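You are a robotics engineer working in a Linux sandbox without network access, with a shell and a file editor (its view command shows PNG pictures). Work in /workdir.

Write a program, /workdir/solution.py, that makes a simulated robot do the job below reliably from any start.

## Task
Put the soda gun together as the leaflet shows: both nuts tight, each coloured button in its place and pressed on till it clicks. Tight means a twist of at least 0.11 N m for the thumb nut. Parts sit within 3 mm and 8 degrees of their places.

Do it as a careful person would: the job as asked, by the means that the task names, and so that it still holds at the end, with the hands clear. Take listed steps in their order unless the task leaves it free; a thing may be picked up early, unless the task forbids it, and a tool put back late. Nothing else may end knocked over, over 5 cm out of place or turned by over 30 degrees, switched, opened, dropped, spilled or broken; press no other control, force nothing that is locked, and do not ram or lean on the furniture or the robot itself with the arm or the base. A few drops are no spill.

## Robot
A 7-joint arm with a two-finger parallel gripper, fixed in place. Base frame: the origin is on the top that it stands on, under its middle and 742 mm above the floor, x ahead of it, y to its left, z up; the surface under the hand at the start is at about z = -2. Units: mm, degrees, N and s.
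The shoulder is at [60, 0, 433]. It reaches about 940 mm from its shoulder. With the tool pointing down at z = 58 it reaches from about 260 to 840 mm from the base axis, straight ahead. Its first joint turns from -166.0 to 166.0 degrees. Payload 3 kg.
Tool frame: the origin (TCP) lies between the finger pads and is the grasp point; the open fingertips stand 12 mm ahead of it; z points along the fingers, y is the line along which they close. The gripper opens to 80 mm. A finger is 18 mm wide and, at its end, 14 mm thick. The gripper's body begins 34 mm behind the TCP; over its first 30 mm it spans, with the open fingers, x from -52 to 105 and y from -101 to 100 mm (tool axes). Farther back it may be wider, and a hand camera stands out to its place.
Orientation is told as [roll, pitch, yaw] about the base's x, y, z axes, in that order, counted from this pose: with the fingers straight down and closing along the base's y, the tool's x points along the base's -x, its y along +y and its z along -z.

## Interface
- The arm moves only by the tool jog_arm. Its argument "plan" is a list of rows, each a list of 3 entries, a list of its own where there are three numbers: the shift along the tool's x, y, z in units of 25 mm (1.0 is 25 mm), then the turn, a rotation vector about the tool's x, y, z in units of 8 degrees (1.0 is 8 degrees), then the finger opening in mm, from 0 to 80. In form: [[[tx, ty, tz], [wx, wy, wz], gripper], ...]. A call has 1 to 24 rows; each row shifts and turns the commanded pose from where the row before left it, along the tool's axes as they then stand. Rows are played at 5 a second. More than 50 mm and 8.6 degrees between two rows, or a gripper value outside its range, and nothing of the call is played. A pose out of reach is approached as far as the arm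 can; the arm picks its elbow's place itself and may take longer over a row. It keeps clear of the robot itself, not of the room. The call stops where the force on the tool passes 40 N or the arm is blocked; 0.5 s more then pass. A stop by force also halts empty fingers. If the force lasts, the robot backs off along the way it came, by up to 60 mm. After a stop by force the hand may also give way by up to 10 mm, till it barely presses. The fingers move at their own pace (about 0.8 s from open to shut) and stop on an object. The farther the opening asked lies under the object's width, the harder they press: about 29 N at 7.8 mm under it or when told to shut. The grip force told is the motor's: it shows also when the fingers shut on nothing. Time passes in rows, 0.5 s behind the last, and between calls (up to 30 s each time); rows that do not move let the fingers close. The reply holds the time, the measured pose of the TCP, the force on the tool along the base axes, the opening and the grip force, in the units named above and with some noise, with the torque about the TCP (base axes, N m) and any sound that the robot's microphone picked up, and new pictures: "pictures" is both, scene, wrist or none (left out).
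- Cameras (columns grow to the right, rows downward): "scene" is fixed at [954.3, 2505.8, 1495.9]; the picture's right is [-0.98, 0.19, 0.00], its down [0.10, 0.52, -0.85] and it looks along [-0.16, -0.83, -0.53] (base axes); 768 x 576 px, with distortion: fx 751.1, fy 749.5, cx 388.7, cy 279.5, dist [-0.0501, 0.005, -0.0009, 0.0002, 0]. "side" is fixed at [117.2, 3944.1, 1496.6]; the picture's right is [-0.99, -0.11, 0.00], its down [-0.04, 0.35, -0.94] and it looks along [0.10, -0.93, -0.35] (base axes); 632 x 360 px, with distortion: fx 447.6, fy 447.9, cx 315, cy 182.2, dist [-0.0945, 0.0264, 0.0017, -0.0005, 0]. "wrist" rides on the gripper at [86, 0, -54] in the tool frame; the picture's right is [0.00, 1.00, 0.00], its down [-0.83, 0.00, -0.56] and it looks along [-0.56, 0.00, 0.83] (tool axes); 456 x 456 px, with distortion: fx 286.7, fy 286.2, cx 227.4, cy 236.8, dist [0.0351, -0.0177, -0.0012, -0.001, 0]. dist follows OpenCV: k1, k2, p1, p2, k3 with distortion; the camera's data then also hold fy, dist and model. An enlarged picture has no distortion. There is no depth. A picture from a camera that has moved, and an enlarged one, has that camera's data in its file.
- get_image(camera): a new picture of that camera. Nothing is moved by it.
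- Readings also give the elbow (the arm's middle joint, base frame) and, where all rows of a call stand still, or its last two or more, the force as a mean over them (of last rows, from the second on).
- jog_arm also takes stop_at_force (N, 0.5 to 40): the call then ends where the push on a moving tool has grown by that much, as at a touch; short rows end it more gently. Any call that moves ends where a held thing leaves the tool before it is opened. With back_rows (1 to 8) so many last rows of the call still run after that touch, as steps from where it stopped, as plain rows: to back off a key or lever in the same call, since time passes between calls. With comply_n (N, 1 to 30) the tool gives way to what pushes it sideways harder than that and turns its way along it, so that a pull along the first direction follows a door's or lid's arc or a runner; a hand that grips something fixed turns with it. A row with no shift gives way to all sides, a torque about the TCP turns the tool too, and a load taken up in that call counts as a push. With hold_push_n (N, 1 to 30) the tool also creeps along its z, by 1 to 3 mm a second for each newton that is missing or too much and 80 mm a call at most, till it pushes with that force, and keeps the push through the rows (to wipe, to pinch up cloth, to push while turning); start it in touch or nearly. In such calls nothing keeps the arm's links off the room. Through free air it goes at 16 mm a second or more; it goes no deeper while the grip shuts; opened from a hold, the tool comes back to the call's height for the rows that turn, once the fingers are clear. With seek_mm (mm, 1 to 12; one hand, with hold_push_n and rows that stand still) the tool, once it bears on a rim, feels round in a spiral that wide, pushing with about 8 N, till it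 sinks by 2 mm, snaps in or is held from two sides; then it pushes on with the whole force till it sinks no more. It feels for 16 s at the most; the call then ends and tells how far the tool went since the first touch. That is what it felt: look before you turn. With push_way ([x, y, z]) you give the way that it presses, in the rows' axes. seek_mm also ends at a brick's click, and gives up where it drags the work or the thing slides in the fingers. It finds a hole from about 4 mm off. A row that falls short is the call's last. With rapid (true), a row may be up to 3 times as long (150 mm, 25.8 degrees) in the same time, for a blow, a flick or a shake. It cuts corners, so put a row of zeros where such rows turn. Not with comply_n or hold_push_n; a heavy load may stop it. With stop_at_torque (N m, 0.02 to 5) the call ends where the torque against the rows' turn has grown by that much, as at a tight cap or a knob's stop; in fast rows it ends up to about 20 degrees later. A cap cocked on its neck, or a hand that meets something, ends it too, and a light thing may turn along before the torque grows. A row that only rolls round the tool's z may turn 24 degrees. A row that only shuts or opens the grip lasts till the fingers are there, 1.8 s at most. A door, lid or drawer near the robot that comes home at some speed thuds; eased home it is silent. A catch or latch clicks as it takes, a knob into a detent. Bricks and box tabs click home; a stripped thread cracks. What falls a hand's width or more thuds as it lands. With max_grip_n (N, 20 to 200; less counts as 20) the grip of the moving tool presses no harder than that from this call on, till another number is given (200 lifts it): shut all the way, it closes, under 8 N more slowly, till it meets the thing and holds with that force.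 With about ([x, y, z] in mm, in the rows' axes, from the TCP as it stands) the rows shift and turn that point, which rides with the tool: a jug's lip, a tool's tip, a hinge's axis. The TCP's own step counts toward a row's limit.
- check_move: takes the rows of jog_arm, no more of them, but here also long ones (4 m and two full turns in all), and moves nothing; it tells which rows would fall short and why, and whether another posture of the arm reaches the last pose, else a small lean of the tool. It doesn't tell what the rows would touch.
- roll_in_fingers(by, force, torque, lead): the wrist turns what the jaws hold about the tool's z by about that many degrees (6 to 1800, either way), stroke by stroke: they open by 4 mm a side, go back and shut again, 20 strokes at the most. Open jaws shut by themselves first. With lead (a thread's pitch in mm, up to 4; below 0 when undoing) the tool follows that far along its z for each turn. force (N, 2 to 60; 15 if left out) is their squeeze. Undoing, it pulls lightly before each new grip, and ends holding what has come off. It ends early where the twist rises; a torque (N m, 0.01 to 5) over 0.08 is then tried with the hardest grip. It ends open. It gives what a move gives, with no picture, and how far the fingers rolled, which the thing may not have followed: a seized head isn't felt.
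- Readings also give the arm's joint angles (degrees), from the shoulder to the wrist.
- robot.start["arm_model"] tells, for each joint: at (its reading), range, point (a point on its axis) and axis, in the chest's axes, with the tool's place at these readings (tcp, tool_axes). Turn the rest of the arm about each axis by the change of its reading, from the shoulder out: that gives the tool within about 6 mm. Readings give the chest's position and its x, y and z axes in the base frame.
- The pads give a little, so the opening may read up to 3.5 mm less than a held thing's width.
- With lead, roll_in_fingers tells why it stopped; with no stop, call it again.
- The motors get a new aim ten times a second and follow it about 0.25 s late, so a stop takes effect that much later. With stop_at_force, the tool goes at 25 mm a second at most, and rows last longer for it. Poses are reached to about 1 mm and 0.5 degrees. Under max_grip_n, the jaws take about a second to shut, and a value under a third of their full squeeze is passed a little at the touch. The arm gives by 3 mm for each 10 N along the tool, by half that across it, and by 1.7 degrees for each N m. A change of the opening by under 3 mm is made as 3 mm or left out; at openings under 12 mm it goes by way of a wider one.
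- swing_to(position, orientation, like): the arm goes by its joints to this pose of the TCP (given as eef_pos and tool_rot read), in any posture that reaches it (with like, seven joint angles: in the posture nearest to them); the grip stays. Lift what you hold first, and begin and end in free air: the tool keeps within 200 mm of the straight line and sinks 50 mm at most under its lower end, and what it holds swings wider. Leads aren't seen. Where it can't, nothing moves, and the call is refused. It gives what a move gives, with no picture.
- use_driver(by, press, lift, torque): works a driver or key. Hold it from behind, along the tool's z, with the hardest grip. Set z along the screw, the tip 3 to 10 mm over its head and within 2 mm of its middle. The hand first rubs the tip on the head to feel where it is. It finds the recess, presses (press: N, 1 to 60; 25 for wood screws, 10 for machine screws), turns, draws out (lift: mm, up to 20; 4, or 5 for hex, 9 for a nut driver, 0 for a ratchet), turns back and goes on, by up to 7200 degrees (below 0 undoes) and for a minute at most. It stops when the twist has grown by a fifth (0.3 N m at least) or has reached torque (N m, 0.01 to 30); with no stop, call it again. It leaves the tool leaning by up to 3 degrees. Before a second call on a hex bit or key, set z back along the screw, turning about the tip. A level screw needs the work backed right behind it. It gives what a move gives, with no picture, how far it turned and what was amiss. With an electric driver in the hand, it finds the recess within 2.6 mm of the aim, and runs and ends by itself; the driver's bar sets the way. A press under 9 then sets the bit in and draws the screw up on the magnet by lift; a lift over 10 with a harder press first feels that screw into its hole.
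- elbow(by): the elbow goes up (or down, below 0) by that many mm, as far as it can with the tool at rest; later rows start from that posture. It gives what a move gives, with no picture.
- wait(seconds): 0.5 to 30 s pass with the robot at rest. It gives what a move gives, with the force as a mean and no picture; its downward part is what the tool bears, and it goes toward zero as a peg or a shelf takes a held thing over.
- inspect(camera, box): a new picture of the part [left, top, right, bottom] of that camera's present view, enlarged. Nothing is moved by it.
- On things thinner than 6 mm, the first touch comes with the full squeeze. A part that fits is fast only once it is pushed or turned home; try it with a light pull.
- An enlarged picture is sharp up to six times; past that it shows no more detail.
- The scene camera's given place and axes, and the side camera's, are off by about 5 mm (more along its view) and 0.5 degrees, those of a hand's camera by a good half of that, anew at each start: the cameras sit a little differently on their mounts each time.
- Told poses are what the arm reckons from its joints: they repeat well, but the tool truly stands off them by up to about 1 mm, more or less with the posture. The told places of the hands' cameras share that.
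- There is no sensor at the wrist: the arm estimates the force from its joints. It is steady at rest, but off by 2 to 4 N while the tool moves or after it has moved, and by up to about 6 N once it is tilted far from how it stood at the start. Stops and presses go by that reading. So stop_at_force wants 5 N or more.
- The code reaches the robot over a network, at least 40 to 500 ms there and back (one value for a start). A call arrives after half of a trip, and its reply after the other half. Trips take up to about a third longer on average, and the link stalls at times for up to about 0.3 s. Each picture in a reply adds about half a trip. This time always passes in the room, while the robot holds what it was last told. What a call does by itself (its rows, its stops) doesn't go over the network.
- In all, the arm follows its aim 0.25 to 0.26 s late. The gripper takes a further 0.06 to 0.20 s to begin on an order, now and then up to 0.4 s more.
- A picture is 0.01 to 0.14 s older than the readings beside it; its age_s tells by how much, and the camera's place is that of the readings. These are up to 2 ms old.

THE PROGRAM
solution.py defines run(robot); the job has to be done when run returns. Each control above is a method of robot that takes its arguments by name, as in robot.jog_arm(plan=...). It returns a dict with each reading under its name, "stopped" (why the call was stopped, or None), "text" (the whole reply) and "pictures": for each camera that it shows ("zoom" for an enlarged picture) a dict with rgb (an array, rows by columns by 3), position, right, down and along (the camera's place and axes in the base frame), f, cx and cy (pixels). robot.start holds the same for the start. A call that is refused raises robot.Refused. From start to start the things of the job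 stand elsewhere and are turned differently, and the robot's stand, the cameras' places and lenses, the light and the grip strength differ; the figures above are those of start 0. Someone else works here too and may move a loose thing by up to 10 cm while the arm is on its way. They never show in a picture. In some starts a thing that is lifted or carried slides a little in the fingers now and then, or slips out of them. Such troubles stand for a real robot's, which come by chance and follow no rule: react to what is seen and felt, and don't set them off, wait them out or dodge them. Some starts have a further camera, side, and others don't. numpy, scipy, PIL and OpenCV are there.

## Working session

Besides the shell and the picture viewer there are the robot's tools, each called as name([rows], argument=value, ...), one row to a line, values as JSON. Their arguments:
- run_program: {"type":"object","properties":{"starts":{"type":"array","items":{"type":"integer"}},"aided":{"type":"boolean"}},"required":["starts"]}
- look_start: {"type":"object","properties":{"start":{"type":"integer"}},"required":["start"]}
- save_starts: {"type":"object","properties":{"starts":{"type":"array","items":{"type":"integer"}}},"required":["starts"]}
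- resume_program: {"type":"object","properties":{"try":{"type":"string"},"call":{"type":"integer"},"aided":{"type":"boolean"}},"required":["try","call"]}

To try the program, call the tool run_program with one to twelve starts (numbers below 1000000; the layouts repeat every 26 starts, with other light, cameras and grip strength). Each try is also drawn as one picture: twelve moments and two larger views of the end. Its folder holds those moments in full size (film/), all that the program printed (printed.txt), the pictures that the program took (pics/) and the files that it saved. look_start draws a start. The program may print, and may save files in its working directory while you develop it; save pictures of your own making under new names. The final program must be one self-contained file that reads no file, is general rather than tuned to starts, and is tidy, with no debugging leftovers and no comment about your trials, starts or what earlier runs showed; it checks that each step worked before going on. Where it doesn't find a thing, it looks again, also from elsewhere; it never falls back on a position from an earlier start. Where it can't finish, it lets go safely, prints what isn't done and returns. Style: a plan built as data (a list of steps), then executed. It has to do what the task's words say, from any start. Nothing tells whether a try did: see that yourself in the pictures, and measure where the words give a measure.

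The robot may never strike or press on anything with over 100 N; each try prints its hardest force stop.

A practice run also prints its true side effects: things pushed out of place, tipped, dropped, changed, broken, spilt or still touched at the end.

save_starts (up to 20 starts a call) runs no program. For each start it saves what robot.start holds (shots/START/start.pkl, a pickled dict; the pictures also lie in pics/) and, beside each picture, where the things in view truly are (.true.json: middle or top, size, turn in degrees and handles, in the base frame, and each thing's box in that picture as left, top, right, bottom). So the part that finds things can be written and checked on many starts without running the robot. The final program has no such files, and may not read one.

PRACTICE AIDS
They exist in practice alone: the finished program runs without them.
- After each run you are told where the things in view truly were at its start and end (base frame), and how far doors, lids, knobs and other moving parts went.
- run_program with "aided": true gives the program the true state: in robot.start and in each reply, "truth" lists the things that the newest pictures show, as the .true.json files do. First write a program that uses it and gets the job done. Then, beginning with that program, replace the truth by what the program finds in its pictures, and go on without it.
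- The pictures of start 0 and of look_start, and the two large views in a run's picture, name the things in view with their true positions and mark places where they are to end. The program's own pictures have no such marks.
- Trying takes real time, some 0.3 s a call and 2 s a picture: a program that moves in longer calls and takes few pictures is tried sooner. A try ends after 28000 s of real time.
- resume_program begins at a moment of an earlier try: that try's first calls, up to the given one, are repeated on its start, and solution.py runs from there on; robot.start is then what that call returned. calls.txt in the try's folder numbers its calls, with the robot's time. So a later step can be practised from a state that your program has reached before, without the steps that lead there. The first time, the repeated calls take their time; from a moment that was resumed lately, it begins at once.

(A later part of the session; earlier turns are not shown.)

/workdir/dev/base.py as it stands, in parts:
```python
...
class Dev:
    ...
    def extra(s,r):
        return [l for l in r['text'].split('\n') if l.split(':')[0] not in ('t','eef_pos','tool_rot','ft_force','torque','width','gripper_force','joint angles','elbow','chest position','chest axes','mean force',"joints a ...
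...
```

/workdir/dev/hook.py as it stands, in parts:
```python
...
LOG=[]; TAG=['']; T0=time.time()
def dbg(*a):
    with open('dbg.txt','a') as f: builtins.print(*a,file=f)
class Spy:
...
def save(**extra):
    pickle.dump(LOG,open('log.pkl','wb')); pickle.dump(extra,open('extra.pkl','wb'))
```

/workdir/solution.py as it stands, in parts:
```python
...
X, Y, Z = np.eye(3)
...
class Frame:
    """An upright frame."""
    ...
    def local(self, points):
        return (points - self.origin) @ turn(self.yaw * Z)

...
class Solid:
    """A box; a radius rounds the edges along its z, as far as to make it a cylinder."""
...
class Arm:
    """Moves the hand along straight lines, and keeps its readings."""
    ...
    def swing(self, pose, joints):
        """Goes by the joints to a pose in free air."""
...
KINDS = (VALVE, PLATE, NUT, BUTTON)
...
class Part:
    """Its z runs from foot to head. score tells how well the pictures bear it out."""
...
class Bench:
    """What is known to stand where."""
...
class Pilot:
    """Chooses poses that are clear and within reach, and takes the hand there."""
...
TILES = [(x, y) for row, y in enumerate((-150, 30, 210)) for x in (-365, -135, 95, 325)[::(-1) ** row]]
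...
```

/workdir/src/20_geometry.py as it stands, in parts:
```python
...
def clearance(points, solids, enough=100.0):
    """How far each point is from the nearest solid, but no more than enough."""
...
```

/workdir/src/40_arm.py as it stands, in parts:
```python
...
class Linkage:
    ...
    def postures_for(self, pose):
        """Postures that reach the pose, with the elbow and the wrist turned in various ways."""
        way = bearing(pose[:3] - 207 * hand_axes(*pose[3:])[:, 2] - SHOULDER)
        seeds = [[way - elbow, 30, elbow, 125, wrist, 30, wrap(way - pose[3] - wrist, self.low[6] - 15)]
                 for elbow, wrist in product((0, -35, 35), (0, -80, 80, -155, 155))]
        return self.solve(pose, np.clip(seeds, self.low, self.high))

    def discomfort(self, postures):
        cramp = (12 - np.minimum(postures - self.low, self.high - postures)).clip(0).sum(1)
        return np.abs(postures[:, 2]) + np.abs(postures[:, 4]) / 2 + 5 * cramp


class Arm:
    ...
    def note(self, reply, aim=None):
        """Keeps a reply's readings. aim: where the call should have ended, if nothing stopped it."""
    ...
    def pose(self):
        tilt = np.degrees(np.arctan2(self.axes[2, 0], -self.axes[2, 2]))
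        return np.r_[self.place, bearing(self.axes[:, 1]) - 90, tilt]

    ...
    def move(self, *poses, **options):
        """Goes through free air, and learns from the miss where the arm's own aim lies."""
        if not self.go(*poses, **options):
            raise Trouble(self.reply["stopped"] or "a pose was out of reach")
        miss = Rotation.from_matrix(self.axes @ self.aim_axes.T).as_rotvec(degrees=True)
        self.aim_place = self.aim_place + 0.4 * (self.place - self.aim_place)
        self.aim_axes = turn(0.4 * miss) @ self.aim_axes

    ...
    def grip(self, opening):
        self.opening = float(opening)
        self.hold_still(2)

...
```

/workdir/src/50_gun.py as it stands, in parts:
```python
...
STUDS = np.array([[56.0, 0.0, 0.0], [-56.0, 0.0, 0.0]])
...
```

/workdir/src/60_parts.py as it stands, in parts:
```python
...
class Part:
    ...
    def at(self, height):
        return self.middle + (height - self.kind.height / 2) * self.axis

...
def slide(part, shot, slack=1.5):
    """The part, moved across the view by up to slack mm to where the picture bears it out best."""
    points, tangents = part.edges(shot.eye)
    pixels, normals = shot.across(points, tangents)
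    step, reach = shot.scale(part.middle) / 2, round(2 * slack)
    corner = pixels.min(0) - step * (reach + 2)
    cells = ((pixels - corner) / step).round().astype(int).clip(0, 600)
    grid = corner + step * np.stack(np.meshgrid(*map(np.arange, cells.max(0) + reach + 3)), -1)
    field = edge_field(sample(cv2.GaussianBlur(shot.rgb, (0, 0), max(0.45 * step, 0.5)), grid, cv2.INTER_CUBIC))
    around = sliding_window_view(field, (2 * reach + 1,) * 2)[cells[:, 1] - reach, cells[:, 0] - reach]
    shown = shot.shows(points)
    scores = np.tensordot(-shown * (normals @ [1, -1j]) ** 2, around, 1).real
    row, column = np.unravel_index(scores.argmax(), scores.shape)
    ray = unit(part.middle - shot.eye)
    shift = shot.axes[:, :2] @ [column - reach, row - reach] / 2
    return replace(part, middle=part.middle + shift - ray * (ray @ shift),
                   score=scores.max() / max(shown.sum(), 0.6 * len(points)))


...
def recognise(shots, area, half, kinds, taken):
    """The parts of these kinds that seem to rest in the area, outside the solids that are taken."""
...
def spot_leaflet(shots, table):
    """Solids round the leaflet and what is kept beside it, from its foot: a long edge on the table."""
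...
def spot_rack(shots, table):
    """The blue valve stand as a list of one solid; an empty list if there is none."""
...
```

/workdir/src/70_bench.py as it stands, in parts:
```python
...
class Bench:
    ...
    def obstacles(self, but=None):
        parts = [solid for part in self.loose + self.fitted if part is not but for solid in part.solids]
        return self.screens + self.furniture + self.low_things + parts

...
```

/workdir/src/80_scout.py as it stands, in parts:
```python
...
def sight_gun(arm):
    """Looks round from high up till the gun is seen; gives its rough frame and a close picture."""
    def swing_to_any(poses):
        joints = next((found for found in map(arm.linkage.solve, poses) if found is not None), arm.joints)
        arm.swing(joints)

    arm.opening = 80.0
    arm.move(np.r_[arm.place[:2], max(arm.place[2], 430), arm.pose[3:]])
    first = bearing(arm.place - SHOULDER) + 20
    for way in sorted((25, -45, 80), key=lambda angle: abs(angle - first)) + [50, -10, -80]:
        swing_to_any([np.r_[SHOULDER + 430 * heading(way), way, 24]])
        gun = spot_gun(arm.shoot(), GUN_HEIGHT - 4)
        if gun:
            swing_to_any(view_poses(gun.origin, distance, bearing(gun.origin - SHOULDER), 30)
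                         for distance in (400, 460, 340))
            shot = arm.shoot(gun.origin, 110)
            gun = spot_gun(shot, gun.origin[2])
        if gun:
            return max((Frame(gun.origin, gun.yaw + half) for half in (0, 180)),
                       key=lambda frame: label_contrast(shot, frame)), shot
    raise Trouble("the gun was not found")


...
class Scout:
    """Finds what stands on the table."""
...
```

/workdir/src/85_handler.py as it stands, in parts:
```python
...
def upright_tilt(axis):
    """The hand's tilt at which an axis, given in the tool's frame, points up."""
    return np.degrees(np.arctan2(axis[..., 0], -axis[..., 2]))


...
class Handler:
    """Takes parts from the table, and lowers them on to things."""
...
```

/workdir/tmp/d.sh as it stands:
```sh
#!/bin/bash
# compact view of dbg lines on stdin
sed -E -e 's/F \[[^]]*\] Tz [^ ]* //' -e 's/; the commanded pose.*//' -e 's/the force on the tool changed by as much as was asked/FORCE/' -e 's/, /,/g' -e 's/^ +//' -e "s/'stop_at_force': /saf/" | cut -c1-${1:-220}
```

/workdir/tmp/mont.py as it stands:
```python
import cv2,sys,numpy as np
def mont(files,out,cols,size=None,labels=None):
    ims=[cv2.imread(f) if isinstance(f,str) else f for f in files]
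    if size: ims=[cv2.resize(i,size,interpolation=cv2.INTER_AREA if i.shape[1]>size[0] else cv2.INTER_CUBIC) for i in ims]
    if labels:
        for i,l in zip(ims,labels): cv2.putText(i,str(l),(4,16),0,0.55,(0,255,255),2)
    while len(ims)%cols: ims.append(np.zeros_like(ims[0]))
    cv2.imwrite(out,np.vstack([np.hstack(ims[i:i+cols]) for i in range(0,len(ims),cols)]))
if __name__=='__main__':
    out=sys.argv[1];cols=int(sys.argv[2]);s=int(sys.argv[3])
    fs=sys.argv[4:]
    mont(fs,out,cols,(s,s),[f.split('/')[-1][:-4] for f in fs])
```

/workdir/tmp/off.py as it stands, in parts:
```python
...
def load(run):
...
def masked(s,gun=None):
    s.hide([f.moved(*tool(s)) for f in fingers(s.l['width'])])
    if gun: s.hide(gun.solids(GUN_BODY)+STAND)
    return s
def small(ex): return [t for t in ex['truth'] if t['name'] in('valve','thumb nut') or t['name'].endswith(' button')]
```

```bash
cd /workdir && python3 - <<'EOF'
p='src/80_scout.py'; s=open(p).read()
old=s[s.index('    def swing_to_any'):s.index('    arm.opening = 80.0')]
s=s.replace(old,'''    def swing_to_any(poses):
        postures = np.concatenate([arm.linkage.postures_for(pose) for pose in poses])
        if len(postures):
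            arm.swing(postures[arm.linkage.discomfort(postures).round(-1).argmin()])

''')
open(p,'w').write(s)
EOF
cat > dev/main.py <<'EOF'
import traceback
STATE={}; SNAP={}
def print(*a):
    builtins.print(*a); dbg('PRINT',*a)
def P(p):
    g=STATE['f'].bench.gun
    return '%s%+d %s s%.2f'%(p.kind.name,p.stance,g.local(p.middle).round(1),p.score)
def pack(p): return dict(p.__dict__,kind=p.kind.name)
def unpack(d): return Part(**dict(d,kind={k.name:k for k in KINDS}[d['kind']]))
def trace(cls,name,after=None):
    f=getattr(cls,name)
    def g(self,*a,**k):
        old=TAG[0]; TAG[0]=name
        dbg('>',name,*[P(x) if isinstance(x,Part) else '' for x in a])
        try: r=f(self,*a,**k)
        finally: TAG[0]=old
        if after: dbg('<',name,after(self,r))
        return r
    setattr(cls,name,g)
def H(s,r=None):
    h=s.pilot.held
    return 'held %s lean %.1f'%(h.middle,upright_tilt(h.axis)) if h else ''
trace(Scout,'sweep',lambda s,r:' | '.join(P(p) for p in sorted(r,key=lambda p:-p.score)[:24] if p.score>0.2))
trace(Scout,'map_furniture'); trace(Scout,'examine',lambda s,r:P(s.bench.loose[-1])+' %s'%s.bench.loose[-1].colour.round() if r else 'NOTHING')
trace(Handler,'pick',H); trace(Handler,'look_again',lambda s,r:P(r)); trace(Handler,'check_grip',H); trace(Handler,'feel_in'); trace(Handler,'set_down'); trace(Handler,'recover')
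trace(Handler,'height_above',lambda s,r:'%.1f'%r); trace(Fitter,'sits',lambda s,r:r)
if hasattr(Handler,'drag'): trace(Handler,'drag')
_refine=refine
def refine(part,shots,*a):
    r=_refine(part,shots,*a)
    if TAG[0] in('look_again','check_grip','sits') or TAG[0]=='examine' and r.score>0.3:
        dbg('  refine',len(shots),P(r),'d',r.middle-part.middle)
    if TAG[0] in('look_again','check_grip','sits') and LOG: LOG[-1].setdefault('parts',[]).append((pack(part),pack(r)))
    return r
_carry=carry_out
def carry_out(step,f,sb):
    STATE['f']=f; n=f.arm.robot.n
    if f.bench:
        b=f.bench
        SNAP[n]=dict(step=step.name,mount=f.arm.mount,gun=(b.gun.origin,b.gun.yaw),fur=[s.__dict__ for s in b.furniture],low=[s.__dict__ for s in b.low_things],loose=[pack(p) for p in b.loose],fitted=[pack(p) for p in b.fitted])
    if RESUME and not STATE.get('on'):
        if step.name!=RESUME['step']: return True
        STATE['on']=1; R=RESUME; f.arm.mount=R['mount']; b=f.bench=Bench(Frame(*R['gun'])); b.furniture=[Solid(**s) for s in R['fur']]; b.low_things=[Solid(**s) for s in R['low']]
        b.loose=[unpack(p) for p in R['loose']]; b.fitted=[unpack(p) for p in R['fitted']]
        f.pilot=Pilot(f.arm,b); f.scout=Scout(f.pilot); f.handler=Handler(f.pilot,f.scout)
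    if STOP and STOP in step.name: return False
    dbg('STEP',step.name,'call',n,'real %.0f'%(time.time()-T0)); TAG[0]=step.name
    return _carry(step,f,sb)
_run=run
def run(robot):
    try: _run(Spy(robot))
    except Exception as e:
        dbg(traceback.format_exc()); print('CRASH',repr(e))
    f=STATE['f']; dbg('END real %.0f'%(time.time()-T0))
    save(snap=SNAP,**(dict(mount=f.arm.mount,gun=(f.bench.gun.origin,f.bench.gun.yaw)) if f.bench else {}))
EOF
cat > tmp/build.py <<'EOF'
"""build.py [stop=..] [resume=RUN:stepname] [tries=N] [extra=file]"""
import sys,glob,pickle,base64
o=dict(a.split('=',1) for a in sys.argv[1:])
s=''.join(open(f).read() for f in sorted(glob.glob('/workdir/src/*.py')))+open('/workdir/dev/hook.py').read()+open('/workdir/dev/main.py').read()
s+='STOP=%r\n'%o.get('stop')
if 'resume' in o:
    run,step=o['resume'].split(':'); S=pickle.load(open('/workdir/runs/%s/extra.pkl'%run,'rb'))['snap']
    n=[k for k,v in S.items() if step in v['step']][0]; print('resume call',n,S[n]['step'])
    s+='import base64\nRESUME=pickle.loads(base64.b64decode(%r))\n'%base64.b64encode(pickle.dumps(S[n]))
else: s+='RESUME=None\n'
if 'tries' in o: s+='TRIES=%s\n'%o['tries']
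if 'extra' in o: s+=open(o['extra']).read()
open('/workdir/solution.py','w').write(s); compile(s,'solution.py','exec')
EOF
python3 tmp/build.py tries=3; python3 -m pyflakes solution.py 2>&1 | head
```

```text
python3.13: No module named pyflakes
```

run_program(starts=[12], aided=true)

```text
start 12: the program ran to its end; ended at 154 s after 114 calls; force stops 0; side effects: none; picture: runs/020_start12/film.png
truly, at the start (base frame, mm): 
truly, at the end (base frame, mm): valve middle [351.0, -421.0, 8.0], turned 20.0 degrees; valve middle [148.0, -621.0, 8.0], turned -151.0 degrees; valve middle [303.0, -411.0, 8.0], turned -153.0 degrees; valve middle [65.0, -595.0, 8.0], turned 38.0 degrees; valve middle [344.0, -526.0, 8.0], turned -126.0 degrees; valve middle [188.0, -428.0, 11.0], turned -102.0 degrees; button plate middle [195.0, -710.0, 8.0], turned 157.0 degrees; thumb nut middle [9.0, -469.0, 0.0], turned 54.0 degrees; thumb nut middle [59.0, -501.0, 0.0], turned 100.0 degrees; red button middle [3.0, -305.0, -3.0], turned -41.0 degrees; yellow button middle [252.0, -317.0, -3.0], turned 1.0 degrees; white button middle [49.0, -288.0, -3.0], turned -27.0 degrees; orange button middle [153.0, -293.0, -3.0], turned -65.0 degrees; green button middle [218.0, -373.0, -3.0], turned -153.0 degrees; blue button middle [18.0, -540.0, -3.0], turned -95.0 degrees
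CRASH TypeError('The numpy boolean negative, the `-` operator, is not supported, use the `~` operator or the logical_not function instead.')
```

```bash
cd /workdir && sed -i 's/scores = np.tensordot(-shown \* (normals @ \[1, -1j\]) \*\* 2, around, 1).real/scores = np.tensordot(shown * (normals @ [1j, 1]) ** 2, around, 1).real/' src/60_parts.py && cat > tmp/s4.py <<'EOF'
exec(open('/workdir/tmp/off.py').read())
for run in sys.argv[1:]:
    S,ex,gun=load(run); bench=Bench(gun); table=bench.table; print(ex['mount'],gun)
    W=[masked(s,gun) for s in S if s.tag in('wide','map_furniture')]; bench.furniture=spot_leaflet(W,table); bench.low_things+=spot_rack(W,table)
    T=[masked(s,gun) for s in S if s.tag in ('tile','sweep')]
    tr=small(ex)+[t for t in ex['truth'] if t['name']=='button plate']; C=np.array([t['centre'] for t in tr]); G=[]; t0=time.time()
    for i,tile in enumerate(TILES):
        G+=recognise([T[i],T[23-i]],Frame(table.at(tile),table.yaw),(118,93),KINDS,bench.obstacles())
    K=[]; out=[]
    for g in sorted(G,key=lambda p:-p.score):
        if g.score<0.22 or clearance(g.middle,[s for k in K for s in k.solids])<=0: continue
        d=norm(C[:,:2]-g.middle[:2],axis=1); j=d.argmin()
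        if d[j]<4: K.append(g)
        out.append('%s%+d %.2f %s'%(g.kind.name[0],g.stance,g.score,('=%s %.0f'%(tr[j]['name'][:3],d[j])) if d[j]<20 else 'X(%d,%d)'%tuple(gun.local(g.middle)[:2])))
    print('%.0fs'%(time.time()-t0),len(G),' | '.join(out[:32]))
EOF
python3 tmp/s4.py 020_start12 018_start67; grep -c swing runs/020_start12/dbg.txt; grep -E "REFUSED|stopped|END" runs/020_start12/dbg.txt
```

```text
[-0.2  -2.64 -2.86  0.01  0.02  0.07] Frame(origin=array([ 177.34, -495.34,   60.34]), yaw=315.03453092423223)
57s 158 b+1 0.73 =but 0 | b+1 0.68 =blu 1 | b+1 0.64 =ora 1 | b+1 0.63 =yel 1 | b+1 0.63 =whi 1 | b+1 0.62 =red 1 | b+1 0.57 =gre 0 | v+1 0.55 =val 0 | t+1 0.53 =thu 0 | t+1 0.53 =thu 1 | v+1 0.52 =val 1 | v+1 0.50 =val 0 | v+1 0.49 =val 1 | v+1 0.48 =val 0 | v+1 0.45 =val 1 | b+0 0.28 X(33,64) | v+1 0.27 =ora 2 | t+1 0.26 =val 6 | v+1 0.25 =red 1 | b-1 0.24 X(106,-124) | b+0 0.24 X(85,-9) | b+0 0.24 =val 15 | b+0 0.23 X(-365,271) | b+0 0.22 =val 15
[ 0.28 -2.02  5.46  0.01  0.19 -0.14] Frame(origin=array([516.34, 224.99,  60.52]), yaw=45.838991683754806)
38s 171 b+1 0.71 =whi 1 | b+1 0.70 =yel 1 | b+1 0.70 =ora 1 | b+1 0.68 =red 1 | b+1 0.65 =gre 1 | v+1 0.61 =val 0 | b+1 0.60 =blu 1 | t+1 0.60 =thu 1 | b+1 0.59 =but 1 | v+1 0.56 =val 1 | t+1 0.56 =thu 1 | v+1 0.54 =val 1 | v+1 0.54 =val 1 | b+1 0.49 X(-4,44) | b+0 0.46 X(27,-20) | b+1 0.46 X(-38,44) | v+0 0.45 =val 2 | b+0 0.45 X(21,-20) | b+0 0.42 X(-22,-20) | b+1 0.42 X(-39,64) | b+0 0.39 X(12,-20) | v+1 0.36 =whi 2 | b+0 0.36 X(74,-138) | b+0 0.36 X(72,-111) | b+1 0.36 X(-5,63) | b+0 0.34 X(72,-114) | b+0 0.31 X(73,-121) | v+1 0.31 =blu 2 | v+1 0.30 =red 7 | t+1 0.29 =gre 10 | b+0 0.29 X(209,-214) | v+1 0.28 =gre 2
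39
END real 106
```

```bash
cd /workdir && python3 tmp/build.py tries=3
```

```text
(no output)
```

run_program(starts=[12], aided=true)

```text
start 12: the program ran to its end; ended at 1843 s after 657 calls; force stops 0; side effects: none; picture: runs/021_start12/film.png
truly, at the start (base frame, mm): 
truly, at the end (base frame, mm): valve middle [205.0, -506.0, 60.0], turned 114.0 degrees; valve middle [186.0, -487.0, 60.0], turned -120.0 degrees; valve middle [149.0, -486.0, 60.0], turned -141.0 degrees; valve middle [187.0, -524.0, 60.0], turned 40.0 degrees; valve middle [168.0, -505.0, 60.0], turned -138.0 degrees; valve middle [167.0, -467.0, 60.0], turned 131.0 degrees; button plate middle [177.0, -496.0, 63.0], turned 135.0 degrees; thumb nut middle [217.0, -535.0, 76.0], turned 95.0 degrees; thumb nut middle [137.0, -456.0, 76.0], turned -17.0 degrees; red button middle [205.0, -506.0, 77.0], turned -26.0 degrees; yellow button middle [187.0, -524.0, 77.0], turned 101.0 degrees; white button middle [186.0, -487.0, 77.0], turned -58.0 degrees; orange button middle [168.0, -505.0, 77.0], turned -3.0 degrees; green button middle [167.0, -467.0, 77.0], turned -43.0 degrees; blue button middle [149.0, -486.0, 77.0], turned 5.0 degrees; plate rest middle [195.0, -710.0, -3.0], turned 157.0 degrees
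tighten thumb nut 2: the nut is not down tight
tighten thumb nut 2: the nut is not down tight
The soda gun is put together.
```

```bash
cd /workdir; f=runs/021_start12/dbg.txt; grep -E "^STEP|^END|^< (height_above|sits|check_grip|pick)|feel_in|PRINT|REFUSED" $f | sed -e 's/^< //' -e 's/height_above/h/' -e 's/check_grip held/cg/' -e 's/pick held/pk/' -e 's/  */ /g' | tr '\n' ';' | sed 's/STEP/\n/g' | cut -c1-250; echo; sed -n '/STEP tighten thumb nut 1/,/STEP put on the yellow/p' $f | grep -E "roll|refine|sits|STEP" | sed -E 's/q \[[^]]*\]//' | tmp/d.sh 300
```

```text
 find the gun call 0 real 0;
 put in valve 1 call 40 real 33;pk [ 0.18 0. 13.89] lean 0.0;cg [ 0.17 0.11 13.89] lean -0.0;h 7.8;h 7.8;sits True;
 put in valve 2 call 247 real 260;pk [ 0.19 0. 14.15] lean -0.1;cg [-0.04 0.12 13.75] lean 0.1;h 8.8;h 8.8;sits True;
 put in valve 3 call 267 real 280;pk [ 0.02 0. 14.21] lean 0.1;cg [ 0.55 -0.13 14.11] lean 0.5;h 7.6;h 7.6;sits True;
 put in valve 4 call 286 real 302;pk [ 0.21 0. 14.2 ] lean -0.2;cg [ 0.31 0.36 14. ] lean 0.5;h 16.7;> feel_in;h 0.1;sits True;
 put in valve 5 call 306 real 326;pk [ 0.06 0. 13.89] lean 0.0;cg [-0.2 -0.09 14.19] lean 0.2;h 7.8;h 7.8;sits True;
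 put in valve 6 call 327 real 346;pk [-3.93 0. 15.84] lean 15.1;cg [-3.51 0.3 15.85] lean 15.4;h 8.2;h 8.2;sits True;
 put on the button plate call 350 real 370;pk [ 0.26 0. 10.6 ] lean -0.1;cg [ 0.31 -0.05 10.5 ] lean 0.0;h -0.4;h -0.4;sits True;
 put on thumb nut 1 call 369 real 392;pk [-3.14 0. 15.02] lean 15.1;cg [-3.11 0.2 15.13] lean 14.8;h 5.0;h 5.0;sits True;
 tighten thumb nut 1 call 389 real 412;sits True;
 put on thumb nut 2 call 403 real 596;pk [ 0.21 0. 12.8 ] lean -0.1;cg [ 0.95 0.17 12.6 ] lean -0.5;h 7.9;> feel_in;h 5.9;sits True;
 tighten thumb nut 2 call 424 real 621;sits False;PRINT tighten thumb nut 2: the nut is not down tight;sits False;PRINT tighten thumb nut 2: the nut is not down tight;sits True;
 put on the yellow button call 484 real 1204;pk [-0. 0. 9.06] lean -0.1;cg [-0.27 0.14 8.86] lean -0.4;h 1.5;h 1.5;sits True;
 press the yellow button home call 503 real 1228;sits True;
 put on the orange button call 511 real 1238;pk [-2.29 0. 10.37] lean 15.2;cg [-2.1 0.18 10.53] lean 14.3;h 1.6;h 1.6;sits True;
 press the orange button home call 532 real 1259;sits True;
 put on the blue button call 540 real 1268;pk [0.23 0. 8.71] lean -0.0;cg [0.55 0.06 8.51] lean -0.5;h 1.8;h 1.8;sits True;
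 press the blue button home call 559 real 1293;sits True;
 put on the red button call 567 real 1305;pk [-0.08 0. 7.7 ] lean 0.0;cg [0.39 0.06 7.8 ] lean -0.7;h 1.6;h 1.6;sits True;
 press the red button home call 588 real 1335;sits True;
 put on the white button call 596 real 1346;pk [-1.6 0. 10.21] lean 15.2;cg [-1.67 0.14 10.09] lean 14.0;h 1.4;h 1.4;sits True;
 press the white button home call 617 real 1371;sits True;
 put on the green button call 625 real 1381;pk [-0.07 0. 9.16] lean -0.1;cg [-0.01 0.14 8.96] lean -0.6;h 1.7;h 1.7;sits True;
 press the green button home call 645 real 1407;sits True;
 take the hand away call 653 real 1417;PRINT The soda gun is put together.;END real 1420;

STEP tighten thumb nut 1 call 389 real 412
#394 640.9 roll_in_fingers {'by': 900,'lead': 0.1,'torque': 0.2} [216.5,-534.8,89.9] [-0.6,0.0,-60.8] w 28.9 0.1  fingers rolled: 900.0 strokes: 7
#396 701.8 roll_in_fingers {'by': 900,'lead': 0.1,'torque': 0.2} [216.5,-534.4,90.6] [-0.5,-0.1,-61.0] w 28.9 0.2  fingers rolled: 900.0 strokes: 7
#398 763.5 roll_in_fingers {'by': 900,'lead': 0.1,'torque': 0.2} [216.1,-535.7,91.8] [0.0,0.1,48.5] w 28.2 0.1  fingers rolled: 419.0 strokes: 9 stopped: the twist at the wrist rose to the torque asked for
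#400 830.3 roll_in_fingers {'by': 900,'lead': 0.1,'torque': 0.2} [216.8,-534.7,93.6] [-0.1,-0.4,49.0] w 28.2 0.2  fingers rolled: 700.0 strokes: 8 stopped: the twist at the wrist rose to the torque asked for
> sits  
#403 pic 91 sits
refine 1 thumb nut+1 [55.8 -0.  15.4] s0.47 d [-0.12  0.1  -0.12]
refine 1 thumb nut+1 [55.8 -0.  15.4] s0.47 d [-0.12  0.1  -3.11]
refine 1 thumb nut+1 [55.9 -0.  19.9] s0.23 d [-0.07  0.06 -1.65]
refine 1 thumb nut+1 [55.7 -0.  24.7] s0.14 d [-0.21  0.18  0.18]
< sits True
STEP put on thumb nut 2 call 403 real 596
refine 1 thumb nut+1 [-79.7 -87.1 -60.5] s0.51 d [0.04 0.22 0.  ]
refine 1 thumb nut+1 [-56.6  -0.5  72.3] s0.40 d [-0.65  0.41  0.  ]
> sits  
#424 pic 94 sits
refine 1 thumb nut+1 [-56.1   0.3  17.7] s0.36 d [0.14 0.23 2.21]
refine 1 thumb nut+1 [-56.1   0.3  20.4] s0.44 d [0.14 0.24 1.9 ]
refine 1 thumb nut+1 [-56.1   0.3  20.4] s0.44 d [ 0.14  0.24 -1.09]
refine 1 thumb nut+1 [-56.1   0.3  22.7] s0.37 d [ 0.15  0.26 -1.79]
< sits True
STEP tighten thumb nut 2 call 424 real 621
#429 925.6 roll_in_fingers {'by': 900,'lead': 0.1,'torque': 0.2} [138.0,-455.8,90.4] [-0.2,0.5,149.6] w 29.1 0.2  fingers rolled: 900.0 strokes: 6
#431 985.7 roll_in_fingers {'by': 900,'lead': 0.1,'torque': 0.2} [137.7,-455.6,91.9] [-0.3,0.4,149.3] w 28.9 0.2  fingers rolled: 900.0 strokes: 6
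#433 1028.0 roll_in_fingers {'by': 900,'lead': 0.1,'torque': 0.2} [138.1,-455.6,91.4] [0.0,0.0,-168.9] w 29.2 0.2  fingers rolled: 332.0 strokes: 5 stopped: the twist at the wrist rose to the torque asked for
#435 1074.8 roll_in_fingers {'by': 900,'lead': 0.1,'torque': 0.2} [137.4,-455.8,92.4] [0.0,0.2,-115.1] w 28.3 0.1  fingers rolled: 486.0 strokes: 5 stopped: the twist at the wrist rose to the torque asked for
> sits  
#438 pic 95 sits
refine 1 thumb nut+1 [-56.2  -0.1  15.4] s0.35 d [-0.17  0.08 -0.08]
refine 1 thumb nut+1 [-56.2  -0.1  16.7] s0.34 d [-0.17  0.08 -1.77]
refine 1 thumb nut+1 [-56.1  -0.   21.5] s0.12 d [-0.09  0.04  0.03]
refine 1 thumb nut+1 [-56.1  -0.   25.3] s0.08 d [-0.12  0.06  0.77]
#442 pic 96 sits
#445 pic 97 sits
refine 2 thumb nut+1 [-56.    0.1  15.5] s0.35 d [ 0.09  0.05 -0.  ]
refine 2 thumb nut+1 [-56.    0.1  15.5] s0.35 d [ 0.08  0.06 -3.01]
refine 2 thumb nut+1 [-56.1   0.1  19.8] s0.21 d [ 0.05  0.16 -1.74]
refine 2 thumb nut+1 [-56.1   0.2  24.1] s0.10 d [ 0.09  0.17 -0.4 ]
< sits False
#451 1145.5 roll_in_fingers {'by': 900,'lead': 0.1,'torque': 0.2} [137.7,-455.5,93.6] [0.2,0.0,63.7] w 28.2 0.0  fingers rolled: 242.0 strokes: 7 stopped: the twist at the wrist rose to the torque asked for
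#453 1212.6 roll_in_fingers {'by': 900,'lead': 0.1,'torque': 0.2} [137.7,-455.6,93.2] [0.0,-0.2,-126.6] w 28.6 0.1  fingers rolled: 900.0 strokes: 8
#455 1282.4 roll_in_fingers {'by': 900,'lead': 0.1,'torque': 0.2} [137.6,-455.2,92.5] [-0.3,0.1,-116.7] w 28.5 0.0  fingers rolled: 521.0 strokes: 10
#457 1307.8 roll_in_fingers {'by': 900,'lead': 0.1,'torque': 0.2} [137.5,-456.1,92.9] [0.0,-0.4,-63.9] w 28.3 0.0  fingers rolled: 114.0 strokes: 4 stopped: the twist at the wrist rose to the torque asked for
#459 1324.9 roll_in_fingers {'by': 900,'lead': 0.1,'torque': 0.2} [137.6,-455.8,92.7] [0.0,-0.1,-153.1] w 27.9 0.1  fingers rolled: 74.0 strokes: 3 stopped: the twist at the wrist rose to the torque asked for
> sits  
#462 pic 98 sits
refine 1 thumb nut+1 [-56.1   0.   15.6] s0.28 d [-0.06  0.11  0.05]
refine 1 thumb nut+1 [-56.    0.   16.5] s0.29 d [-0.02  0.05 -1.98]
refine 1 thumb nut+1 [-56.2   0.1  20.2] s0.15 d [-0.08  0.17 -1.31]
refine 1 thumb nut+1 [-56.1   0.   25.5] s0.07 d [-0.06  0.11  0.99]
#466 pic 99 sits
#469 pic 100 sits
refine 2 thumb nut+1 [-56.    0.2  15.7] s0.36 d [0.13 0.18 0.22]
refine 2 thumb nut+1 [-56.    0.2  15.7] s0.36 d [ 0.13  0.18 -2.78]
refine 2 thumb nut+1 [-56.    0.1  19.6] s0.22 d [ 0.09  0.12 -1.92]
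refine 2 thumb nut+1 [-56.1   0.2  25.8] s0.16 d [0.1  0.21 1.35]
< sits False
#475 1418.3 roll_in_fingers {'by': 900,'lead': 0.1,'torque': 0.2} [138.1,-455.0,92.7] [0.1,0.3,-119.8] w 28.5 0.0  fingers rolled: 771.0 strokes: 9
#477 1488.7 roll_in_fingers {'by': 900,'lead': 0.1,'torque': 0.2} [137.4,-455.4,93.0] [0.1,-0.3,-60.3] w 28.5 0.0  fingers rolled: 648.0 strokes: 9
#479 1534.3 roll_in_fingers {'by': 900,'lead': 0.1,'torque': 0.2} [137.8,-455.5,92.3] [0.0,0.5,-67.6] w 28.1 0.1  fingers rolled: 354.0 strokes: 6 stopped: the twist at the wrist rose to the torque asked for
#481 1571.1 roll_in_fingers {'by': 900,'lead': 0.1,'torque': 0.2} [137.8,-455.1,92.2] [0.0,-0.2,-95.9] w 28.3 0.0  fingers rolled: 186.0 strokes: 5 stopped: the twist at the wrist rose to the torque asked for
> sits  
#484 pic 101 sits
refine 1 thumb nut+1 [-55.9   0.1  15.6] s0.41 d [ 0.18 -0.02  0.14]
refine 1 thumb nut+1 [-55.8   0.2  19.8] s0.21 d [ 0.28 -0.03  1.28]
refine 1 thumb nut+1 [-55.8   0.2  19.8] s0.21 d [ 0.29 -0.03 -1.71]
refine 1 thumb nut+1 [-55.8   0.1  23.5] s0.08 d [ 0.22 -0.02 -1.02]
< sits True
STEP put on the yellow button call 484 real 1204
```

View /workdir/runs/021_start12/film.png

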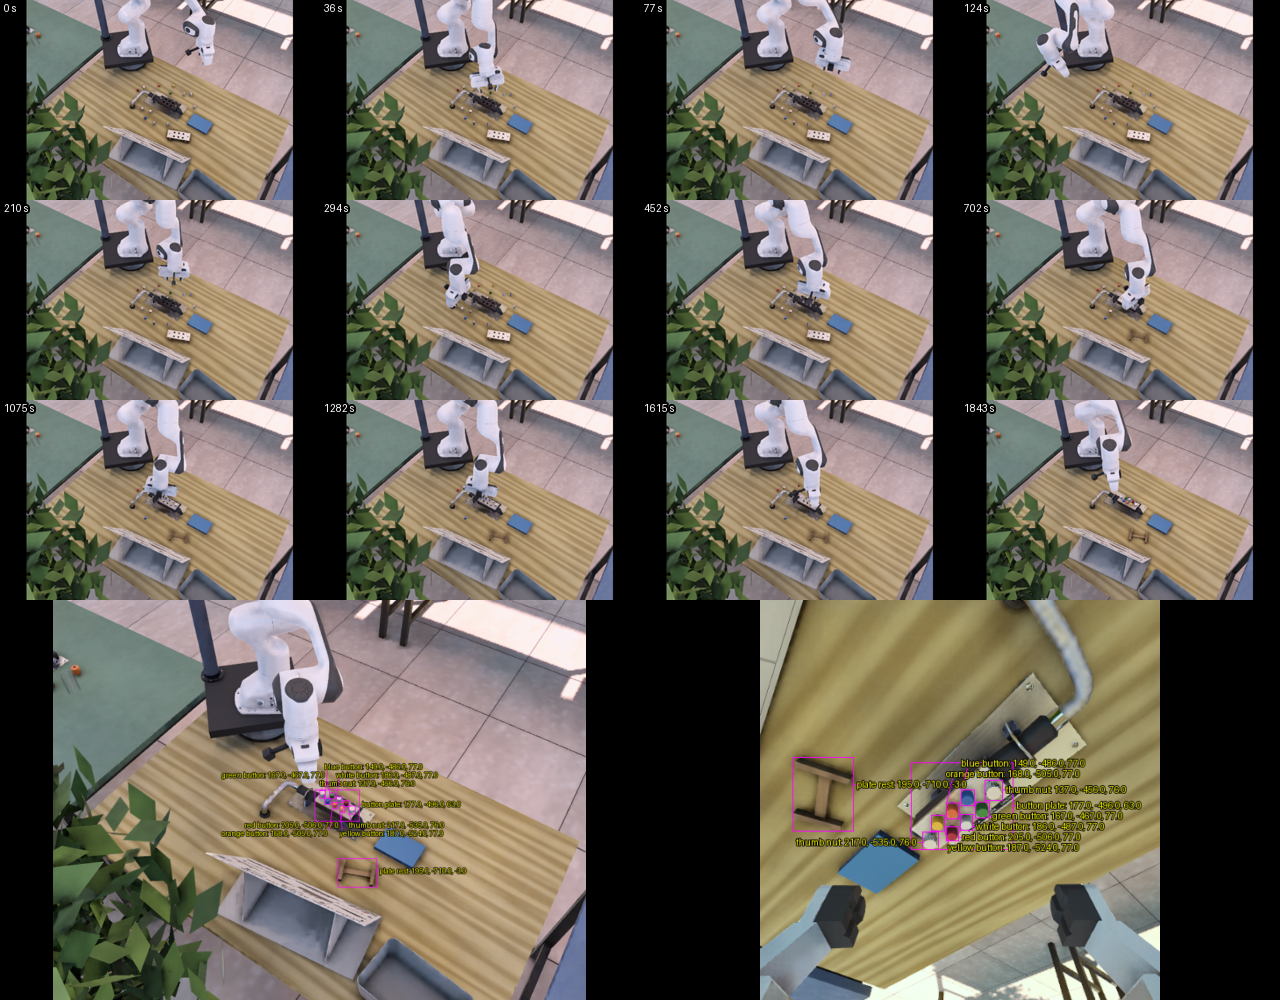

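```bash
cd /workdir && cat > dev/x1.py <<'EOF'
def run(robot):
    robot=Spy(robot); arm=Arm(robot); gun=Frame(*RESUME['gun']); c=gun.at(STUDS[0]+32.3*Z)
    def nut():
        r=robot.inspect(camera='wrist',box=[128,228,328,428])
        t=min((t for t in r['truth'] if t['name']=='thumb nut'),key=lambda t:norm(t['centre']-c)); return t
    def spin(a,step,still=2,**k):
        n=int(abs(a)/step)
        r=robot.jog_arm(plan=[[[0,0,0],[0,0,np.sign(a)*step/8],arm.opening]]*n+[[[0,0,0],[0,0,0],arm.opening]]*still,**k); arm.note(r); return r
    def rep(tag,pic=True):
        r=arm.reply; dbg('R',tag,'hand %.1f q7 %.0f'%(arm.pose[3],arm.joints[6]),'T',r['torque'],'F',r['ft_force'],'w',r['width'],r['gripper_force'],nut()['yaw'] if pic else '',(r['stopped'] or '')[:30])
    try:
        dbg(nut()); arm.opening=30; arm.move(np.r_[c,arm.pose[3],0],step=2); rep('start')
        for a in (10,10,-10,-10,-40,10): spin(a,2); rep('air %d'%a,False)
        for k in range(6):
            spin(-150-arm.joints[6],20); arm.move(np.r_[c,arm.pose[3],0],step=2); arm.grip(0); rep('grip')
            for j in range(6 if k<3 else 5):
                spin(20 if k<3 else 8,2); rep('turn')
            arm.grip(30); rep('open',False)
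    except Exception: dbg(traceback.format_exc())
EOF
python3 tmp/build.py "resume=021_start12:tighten thumb nut 1" extra=dev/x1.py
```

```text
resume call 389 tighten thumb nut 1
```

resume_program(try="021_start12", call=396, aided=true)

```text
start 12: the program ran to its end; ended at 702 s after 2 calls; force stops 0; side effects: none; picture: runs/022_start12/film.png
truly, at the start (base frame, mm): 
truly, at the end (base frame, mm):
```

```bash
cd /workdir && tail -5 runs/022_start12/dbg.txt; python3 - <<'EOF'
import pickle
L=pickle.load(open('runs/021_start12/log.pkl','rb'))
print([(i,l['tag'][:6],len(l['truth'] or [])) for i,l in enumerate(L)][84:104])
EOF
```

```text
        ~~~^^
  File "solution.py", line 1639, in nut
    t=min((t for t in r['truth'] if t['name']=='thumb nut'),key=lambda t:norm(t['centre']-c)); return t
ValueError: min() iterable argument is empty

[(84, 'sits', 16), (85, 'look_a', 16), (86, 'check_', 16), (87, 'sits', 16), (88, 'look_a', 16), (89, 'check_', 0), (90, 'sits', 0), (91, 'sits', 0), (92, 'look_a', 16), (93, 'check_', 16), (94, 'sits', 16), (95, 'sits', 16), (96, 'sits', 16), (97, 'sits', 16), (98, 'sits', 16), (99, 'sits', 16), (100, 'sits', 16), (101, 'sits', 16), (102, 'look_a', 0), (103, 'check_', 16)]
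```

```bash
cd /workdir && python3 - <<'EOF'
p='dev/x1.py'; s=open(p).read()
s=s.replace("key=lambda t:norm(t['centre']-c)); return t","key=lambda t:norm(t['centre']-c),default={'yaw':None}); return t")
open(p,'w').write(s)
EOF
python3 tmp/build.py "resume=021_start12:tighten thumb nut 1" extra=dev/x1.py
```

```text
resume call 389 tighten thumb nut 1
```

resume_program(try="021_start12", call=396, aided=true)

```text
start 12: the program ran to its end; ended at 844 s after 106 calls; force stops 0; side effects: none; picture: runs/023_start12/film.png
truly, at the start (base frame, mm): 
truly, at the end (base frame, mm):
```

```bash
cd /workdir && f=$(ls -d runs/* | tail -1)/dbg.txt; grep -vE "^ +#" $f | sed 's/, /,/g' | cut -c1-150
```

```text
{'yaw': None}
R start hand -61.0 q7 -28 T [0.23,-0.09,0.08] F [-1.4,-0.4,-0.7] w 28.9 0.0 None 
R air 10 hand -71.1 q7 -20 T [0.07,-0.23,0.07] F [-1.8,-0.2,-1.4] w 28.9 0.0  
R air 10 hand -81.0 q7 -12 T [0.28,-0.04,-0.09] F [0.1,-1.4,-0.7] w 28.9 0.0  
R air -10 hand -71.3 q7 -20 T [0.14,-0.34,-0.06] F [-2.7,-0.7,-1.1] w 28.9 0.1  
R air -10 hand -61.2 q7 -28 T [-0.05,-0.16,0.05] F [-1.3,-0.4,-0.8] w 28.9 0.0  
R air -40 hand -21.2 q7 -60 T [0.0,-0.34,0.14] F [-2.5,1.1,-0.1] w 28.9 0.0  
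R air 10 hand -31.0 q7 -52 T [0.15,-0.29,-0.03] F [-1.6,-0.7,-1.3] w 28.9 0.1  
R grip hand 48.8 q7 -114 T [0.25,-0.34,-0.03] F [-2.7,-0.7,0.5] w 17.2 32.6 None 
R turn hand 29.0 q7 -99 T [0.1,-0.12,-0.05] F [-1.4,-1.4,-0.6] w 17.2 33.5 None 
R turn hand 8.8 q7 -83 T [0.04,-0.18,0.02] F [-0.9,1.3,1.7] w 17.2 32.5 None 
R turn hand -11.1 q7 -67 T [0.11,-0.12,-0.07] F [-0.6,-0.3,0.3] w 17.2 33.0 None 
R turn hand -31.1 q7 -52 T [0.12,-0.31,0.04] F [-1.4,-0.9,0.0] w 17.2 33.2 None 
R turn hand -51.0 q7 -36 T [0.15,-0.08,0.03] F [-0.5,3.3,1.4] w 17.2 32.8 None 
R turn hand -71.1 q7 -20 T [0.13,-0.22,0.01] F [-1.3,0.6,0.5] w 17.2 33.2 None 
R open hand -71.1 q7 -20 T [0.09,-0.33,0.06] F [-2.2,1.0,-0.6] w 30.2 0.0  
R grip hand 48.7 q7 -114 T [0.16,-0.31,-0.05] F [-4.2,1.8,-0.4] w 17.2 33.1 None 
R turn hand 28.9 q7 -98 T [0.05,-0.01,0.08] F [0.1,-0.9,1.7] w 17.2 33.1 None 
R turn hand 9.0 q7 -83 T [0.18,-0.13,-0.15] F [-0.9,-1.6,1.6] w 17.2 33.0 None 
R turn hand -11.0 q7 -67 T [0.13,0.03,0.0] F [0.2,-0.5,0.1] w 17.2 33.2 None 
R turn hand -31.3 q7 -51 T [0.07,0.07,-0.02] F [1.2,-2.4,0.7] w 17.2 33.2 None 
R turn hand -51.3 q7 -35 T [0.03,-0.19,0.15] F [-0.6,-3.8,-1.1] w 17.2 33.2 None 
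R turn hand -71.2 q7 -19 T [0.22,-0.23,0.16] F [-1.7,-4.8,0.8] w 17.2 32.7 None 
R open hand -71.1 q7 -19 T [0.23,-0.24,0.15] F [-1.1,-0.7,0.8] w 30.2 0.1  
R grip hand 48.8 q7 -114 T [0.25,-0.12,-0.01] F [-1.5,-0.4,1.1] w 17.2 32.9 None 
R turn hand 29.0 q7 -98 T [0.25,-0.09,0.07] F [-0.3,-0.8,1.3] w 17.2 33.5 None 
R turn hand 9.0 q7 -83 T [0.25,-0.34,0.07] F [-3.2,-1.5,0.7] w 17.2 32.9 None 
R turn hand -11.1 q7 -67 T [0.06,-0.15,-0.02] F [-4.5,1.9,1.3] w 17.2 32.7 None 
R turn hand -31.0 q7 -51 T [0.0,0.06,0.04] F [-0.6,1.3,-0.7] w 17.2 32.7 None 
R turn hand -51.1 q7 -35 T [0.31,0.02,0.05] F [-0.3,-1.9,-1.1] w 17.2 32.9 None 
R turn hand -70.9 q7 -19 T [0.39,-0.11,0.25] F [-0.4,2.4,2.2] w 17.2 33.2 None 
R open hand -71.0 q7 -19 T [0.3,-0.29,0.04] F [-2.6,-1.0,0.9] w 30.2 0.1  
R grip hand 48.7 q7 -114 T [0.13,-0.16,0.06] F [-3.4,-1.7,1.0] w 17.2 32.5 None 
R turn hand 41.0 q7 -107 T [-0.13,-0.16,0.17] F [-0.8,1.6,0.2] w 17.6 33.3 None 
R turn hand 32.9 q7 -101 T [0.11,0.11,0.2] F [0.8,-0.5,0.6] w 17.3 32.9 None 
R turn hand 25.2 q7 -95 T [0.02,-0.28,0.27] F [-0.7,-1.5,-0.8] w 17.2 33.3 None 
R turn hand 17.2 q7 -89 T [0.53,-0.32,0.15] F [-2.7,-1.3,3.1] w 17.2 32.8 None 
R turn hand 9.1 q7 -82 T [0.54,-0.34,0.11] F [-1.3,-2.8,-0.5] w 17.6 33.1 None 
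R open hand 8.9 q7 -82 T [0.32,-0.34,0.02] F [-0.9,-2.3,-1.6] w 29.5 0.1  
R grip hand 69.0 q7 -129 T [0.14,-0.34,-0.09] F [-1.3,-1.1,1.0] w 17.6 32.8 None 
R turn hand 60.9 q7 -123 T [0.24,-0.34,-0.08] F [-0.7,-1.7,1.2] w 17.2 32.9 None 
R turn hand 52.9 q7 -117 T [0.32,-0.03,0.03] F [-0.3,0.3,0.4] w 17.2 33.6 None 
R turn hand 45.1 q7 -110 T [0.22,-0.13,0.07] F [-2.7,1.8,0.6] w 17.2 32.7 None 
R turn hand 36.9 q7 -104 T [0.31,-0.02,0.07] F [-0.8,-0.2,0.5] w 17.6 33.0 None 
R turn hand 28.7 q7 -98 T [0.06,0.01,0.03] F [1.3,-1.2,1.1] w 17.2 33.1 None 
R open hand 28.6 q7 -98 T [0.08,0.0,-0.02] F [0.1,0.5,1.2] w 30.2 0.0  
R grip hand 68.9 q7 -129 T [0.26,-0.11,0.07] F [0.6,-0.9,-0.8] w 17.3 33.3 None 
R turn hand 60.9 q7 -123 T [0.08,-0.2,-0.15] F [-0.7,1.0,-1.4] w 17.2 33.3 None 
R turn hand 53.1 q7 -116 T [0.01,-0.24,0.1] F [-0.9,0.8,1.8] w 17.2 33.1 None 
R turn hand 45.3 q7 -110 T [0.04,-0.36,0.23] F [-2.8,0.9,0.9] w 17.2 33.3 None 
R turn hand 37.0 q7 -104 T [0.16,-0.05,0.15] F [-0.3,-0.5,-0.3] w 17.6 33.2 None 
R turn hand 29.0 q7 -98 T [0.25,-0.24,0.09] F [0.4,-2.4,-0.3] w 17.2 33.1 None 
R open hand 28.9 q7 -98 T [0.27,-0.23,0.02] F [-1.7,-1.9,-0.1] w 30.2 0.0  
```

```bash
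cd /workdir && cat > dev/x1.py <<'EOF'
def run(robot):
    robot=Spy(robot); arm=Arm(robot); gun=Frame(np.array([501.66,317.74,67.5]),50.93); c=gun.at(STUDS[1]+31*Z)
    def nut():
        r=robot.inspect(camera='wrist',box=[128,228,328,428])
        return min((t for t in r['truth'] if t['name']=='thumb nut'),key=lambda t:norm(t['centre']-c),default={'yaw':None})
    def spin(a,step,**k):
        n=int(abs(a)/step)
        while n>0:
            r=robot.jog_arm(plan=[[[0,0,0],[0,0,np.sign(a)*step/8],arm.opening]]*min(n,24),**k); arm.note(r); n-=24
            if r['stopped']: break
    def rep(tag,pic=True,n=0):
        r=arm.reply; T=[robot.wait(seconds=0.5)['torque'][2] for _ in range(n)]
        dbg('R',tag,'hand %.1f'%arm.pose[3],'T',r['torque'][2],'%.3f+-%.3f'%(np.mean(T),np.std(T)) if n else '','w',r['width'],r['gripper_force'],nut()['yaw'] if pic else '',(r['stopped'] or '')[:30])
    def regrip(yaw):
        arm.grip(30); arm.move(np.r_[c,yaw,0],step=8); arm.move(np.r_[c,yaw,0]); arm.grip(0)
    try:
        dbg(nut()); y0=arm.pose[3]; arm.opening=30; arm.move(np.r_[c,y0,0],step=8); rep('start',n=12)
        for t in (0.03,0.06,0.1): spin(24,1,stop_at_torque=t); rep('air %g'%t,False); spin(-24,8)
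        regrip(0); spin(-96,4); rep('undone')
        for t in (0.03,0.05,0.08,0.11,0.14,0.17,0.2,0.25,0.3):
            regrip(120); spin(72,3 if t<0.06 else 1.5,stop_at_torque=t); rep('stop %g'%t,n=12)
        arm.grip(30); rep('open',n=12)
    except Exception: dbg(traceback.format_exc())
EOF
python3 tmp/build.py extra=dev/x1.py; grep -E "roll_in" runs/012_start0/dbg.txt | tmp/d.sh 260
```

```text
#31 208.2 roll_in_fingers {'by': 900,'lead': 0.8,'torque': 0.2} [536.3,361.2,102.6] [-0.2,0.6,50.3] w 28.9 0.0 q [34,40,2,113,-4,26,-10] fingers rolled: 900.0 strokes: 7
#33 269.1 roll_in_fingers {'by': 900,'lead': 0.8,'torque': 0.2} [537.5,361.5,100.7] [-0.6,1.3,49.1] w 28.5 0.0 q [29,41,7,112,-12,28,-3] fingers rolled: 900.0 strokes: 7
#35 305.5 roll_in_fingers {'by': 900,'lead': 0.8,'torque': 0.2} [536.7,361.7,99.8] [-0.7,1.0,31.0] w 28.3 0.1 q [31,41,5,112,-8,27,12] fingers rolled: 376.0 strokes: 5 stopped: the twist at the wrist rose to the torque asked for
#52 383.7 roll_in_fingers {'by': 900,'lead': 0.8,'torque': 0.2} [466.1,274.2,104.3] [0.3,0.0,50.3] w 28.3 0.1 q [23,30,7,135,-15,14,-5] fingers rolled: 900.0 strokes: 7
#54 443.4 roll_in_fingers {'by': 900,'lead': 0.8,'torque': 0.2} [466.5,274.2,102.0] [0.4,0.3,49.2] w 28.3 0.0 q [24,31,7,135,-13,14,-5] fingers rolled: 900.0 strokes: 7
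#56 512.3 roll_in_fingers {'by': 900,'lead': 0.8,'torque': 0.2} [466.5,274.2,100.5] [0.6,1.2,3.2] w 28.3 0.0 q [32,30,1,135,1,14,28] fingers rolled: 825.0 strokes: 8
#58 545.4 roll_in_fingers {'by': 900,'lead': 0.8,'torque': 0.2} [466.3,274.1,100.1] [1.1,0.2,54.8] w 28.3 0.2 q [21,31,9,134,-15,15,-10] fingers rolled: 128.0 strokes: 5 stopped: the twist at the wrist rose to the torque asked for
```

resume_program(try="012_start0", call=158, aided=true)

```text
start 0: the program ran to its end; ended at 812 s after 206 calls; force stops 0; side effects: none; picture: runs/024_start0/film.png
truly, at the start (base frame, mm): valve middle [632.0, 416.0, 16.0], turned 126.0 degrees; valve middle [520.0, 474.0, 16.0], turned 172.0 degrees; valve middle [469.0, 642.0, 16.0], turned -37.0 degrees; valve middle [538.0, 188.0, 16.0], turned 121.0 degrees; valve middle [292.0, 264.0, 16.0], turned -176.0 degrees; valve middle [436.0, 318.0, 19.0], turned -65.0 degrees; button plate middle [694.0, 355.0, 14.0], turned -116.0 degrees; thumb nut middle [346.0, 393.0, 8.0], turned -31.0 degrees; thumb nut middle [371.0, 10.0, 8.0], turned -76.0 degrees; red button middle [619.0, 146.0, 5.0], turned 176.0 degrees; white button middle [352.0, 62.0, 5.0], turned -130.0 degrees; green button middle [402.0, 365.0, 5.0], turned 43.0 degrees; blue button middle [546.0, 81.0, 5.0], turned -50.0 degrees; leaflet middle [772.0, 62.0, 141.0], turned -134.0 degrees
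truly, at the end (base frame, mm): valve middle [509.0, 347.0, 68.0], turned 72.0 degrees; valve middle [492.0, 326.0, 68.0], turned 158.0 degrees; valve middle [475.0, 304.0, 69.0], turned 6.0 degrees; valve middle [495.0, 289.0, 68.0], turned 71.0 degrees; valve middle [513.0, 309.0, 68.0], turned -122.0 degrees; valve middle [530.0, 330.0, 68.0], turned -110.0 degrees; button plate middle [502.0, 317.0, 71.0], turned -130.0 degrees; thumb nut middle [537.0, 361.0, 84.0], turned -71.0 degrees; thumb nut middle [467.0, 274.0, 84.0], turned 72.0 degrees; yellow button middle [230.0, 315.0, 5.0], turned -113.0 degrees; green button middle [402.0, 365.0, 5.0], turned 43.0 degrees; plate rest middle [694.0, 355.0, 5.0], turned -116.0 degrees; valve stand middle [605.0, 499.0, 5.0], turned -132.0 degrees; leaflet middle [772.0, 62.0, 141.0], turned -134.0 degrees
```

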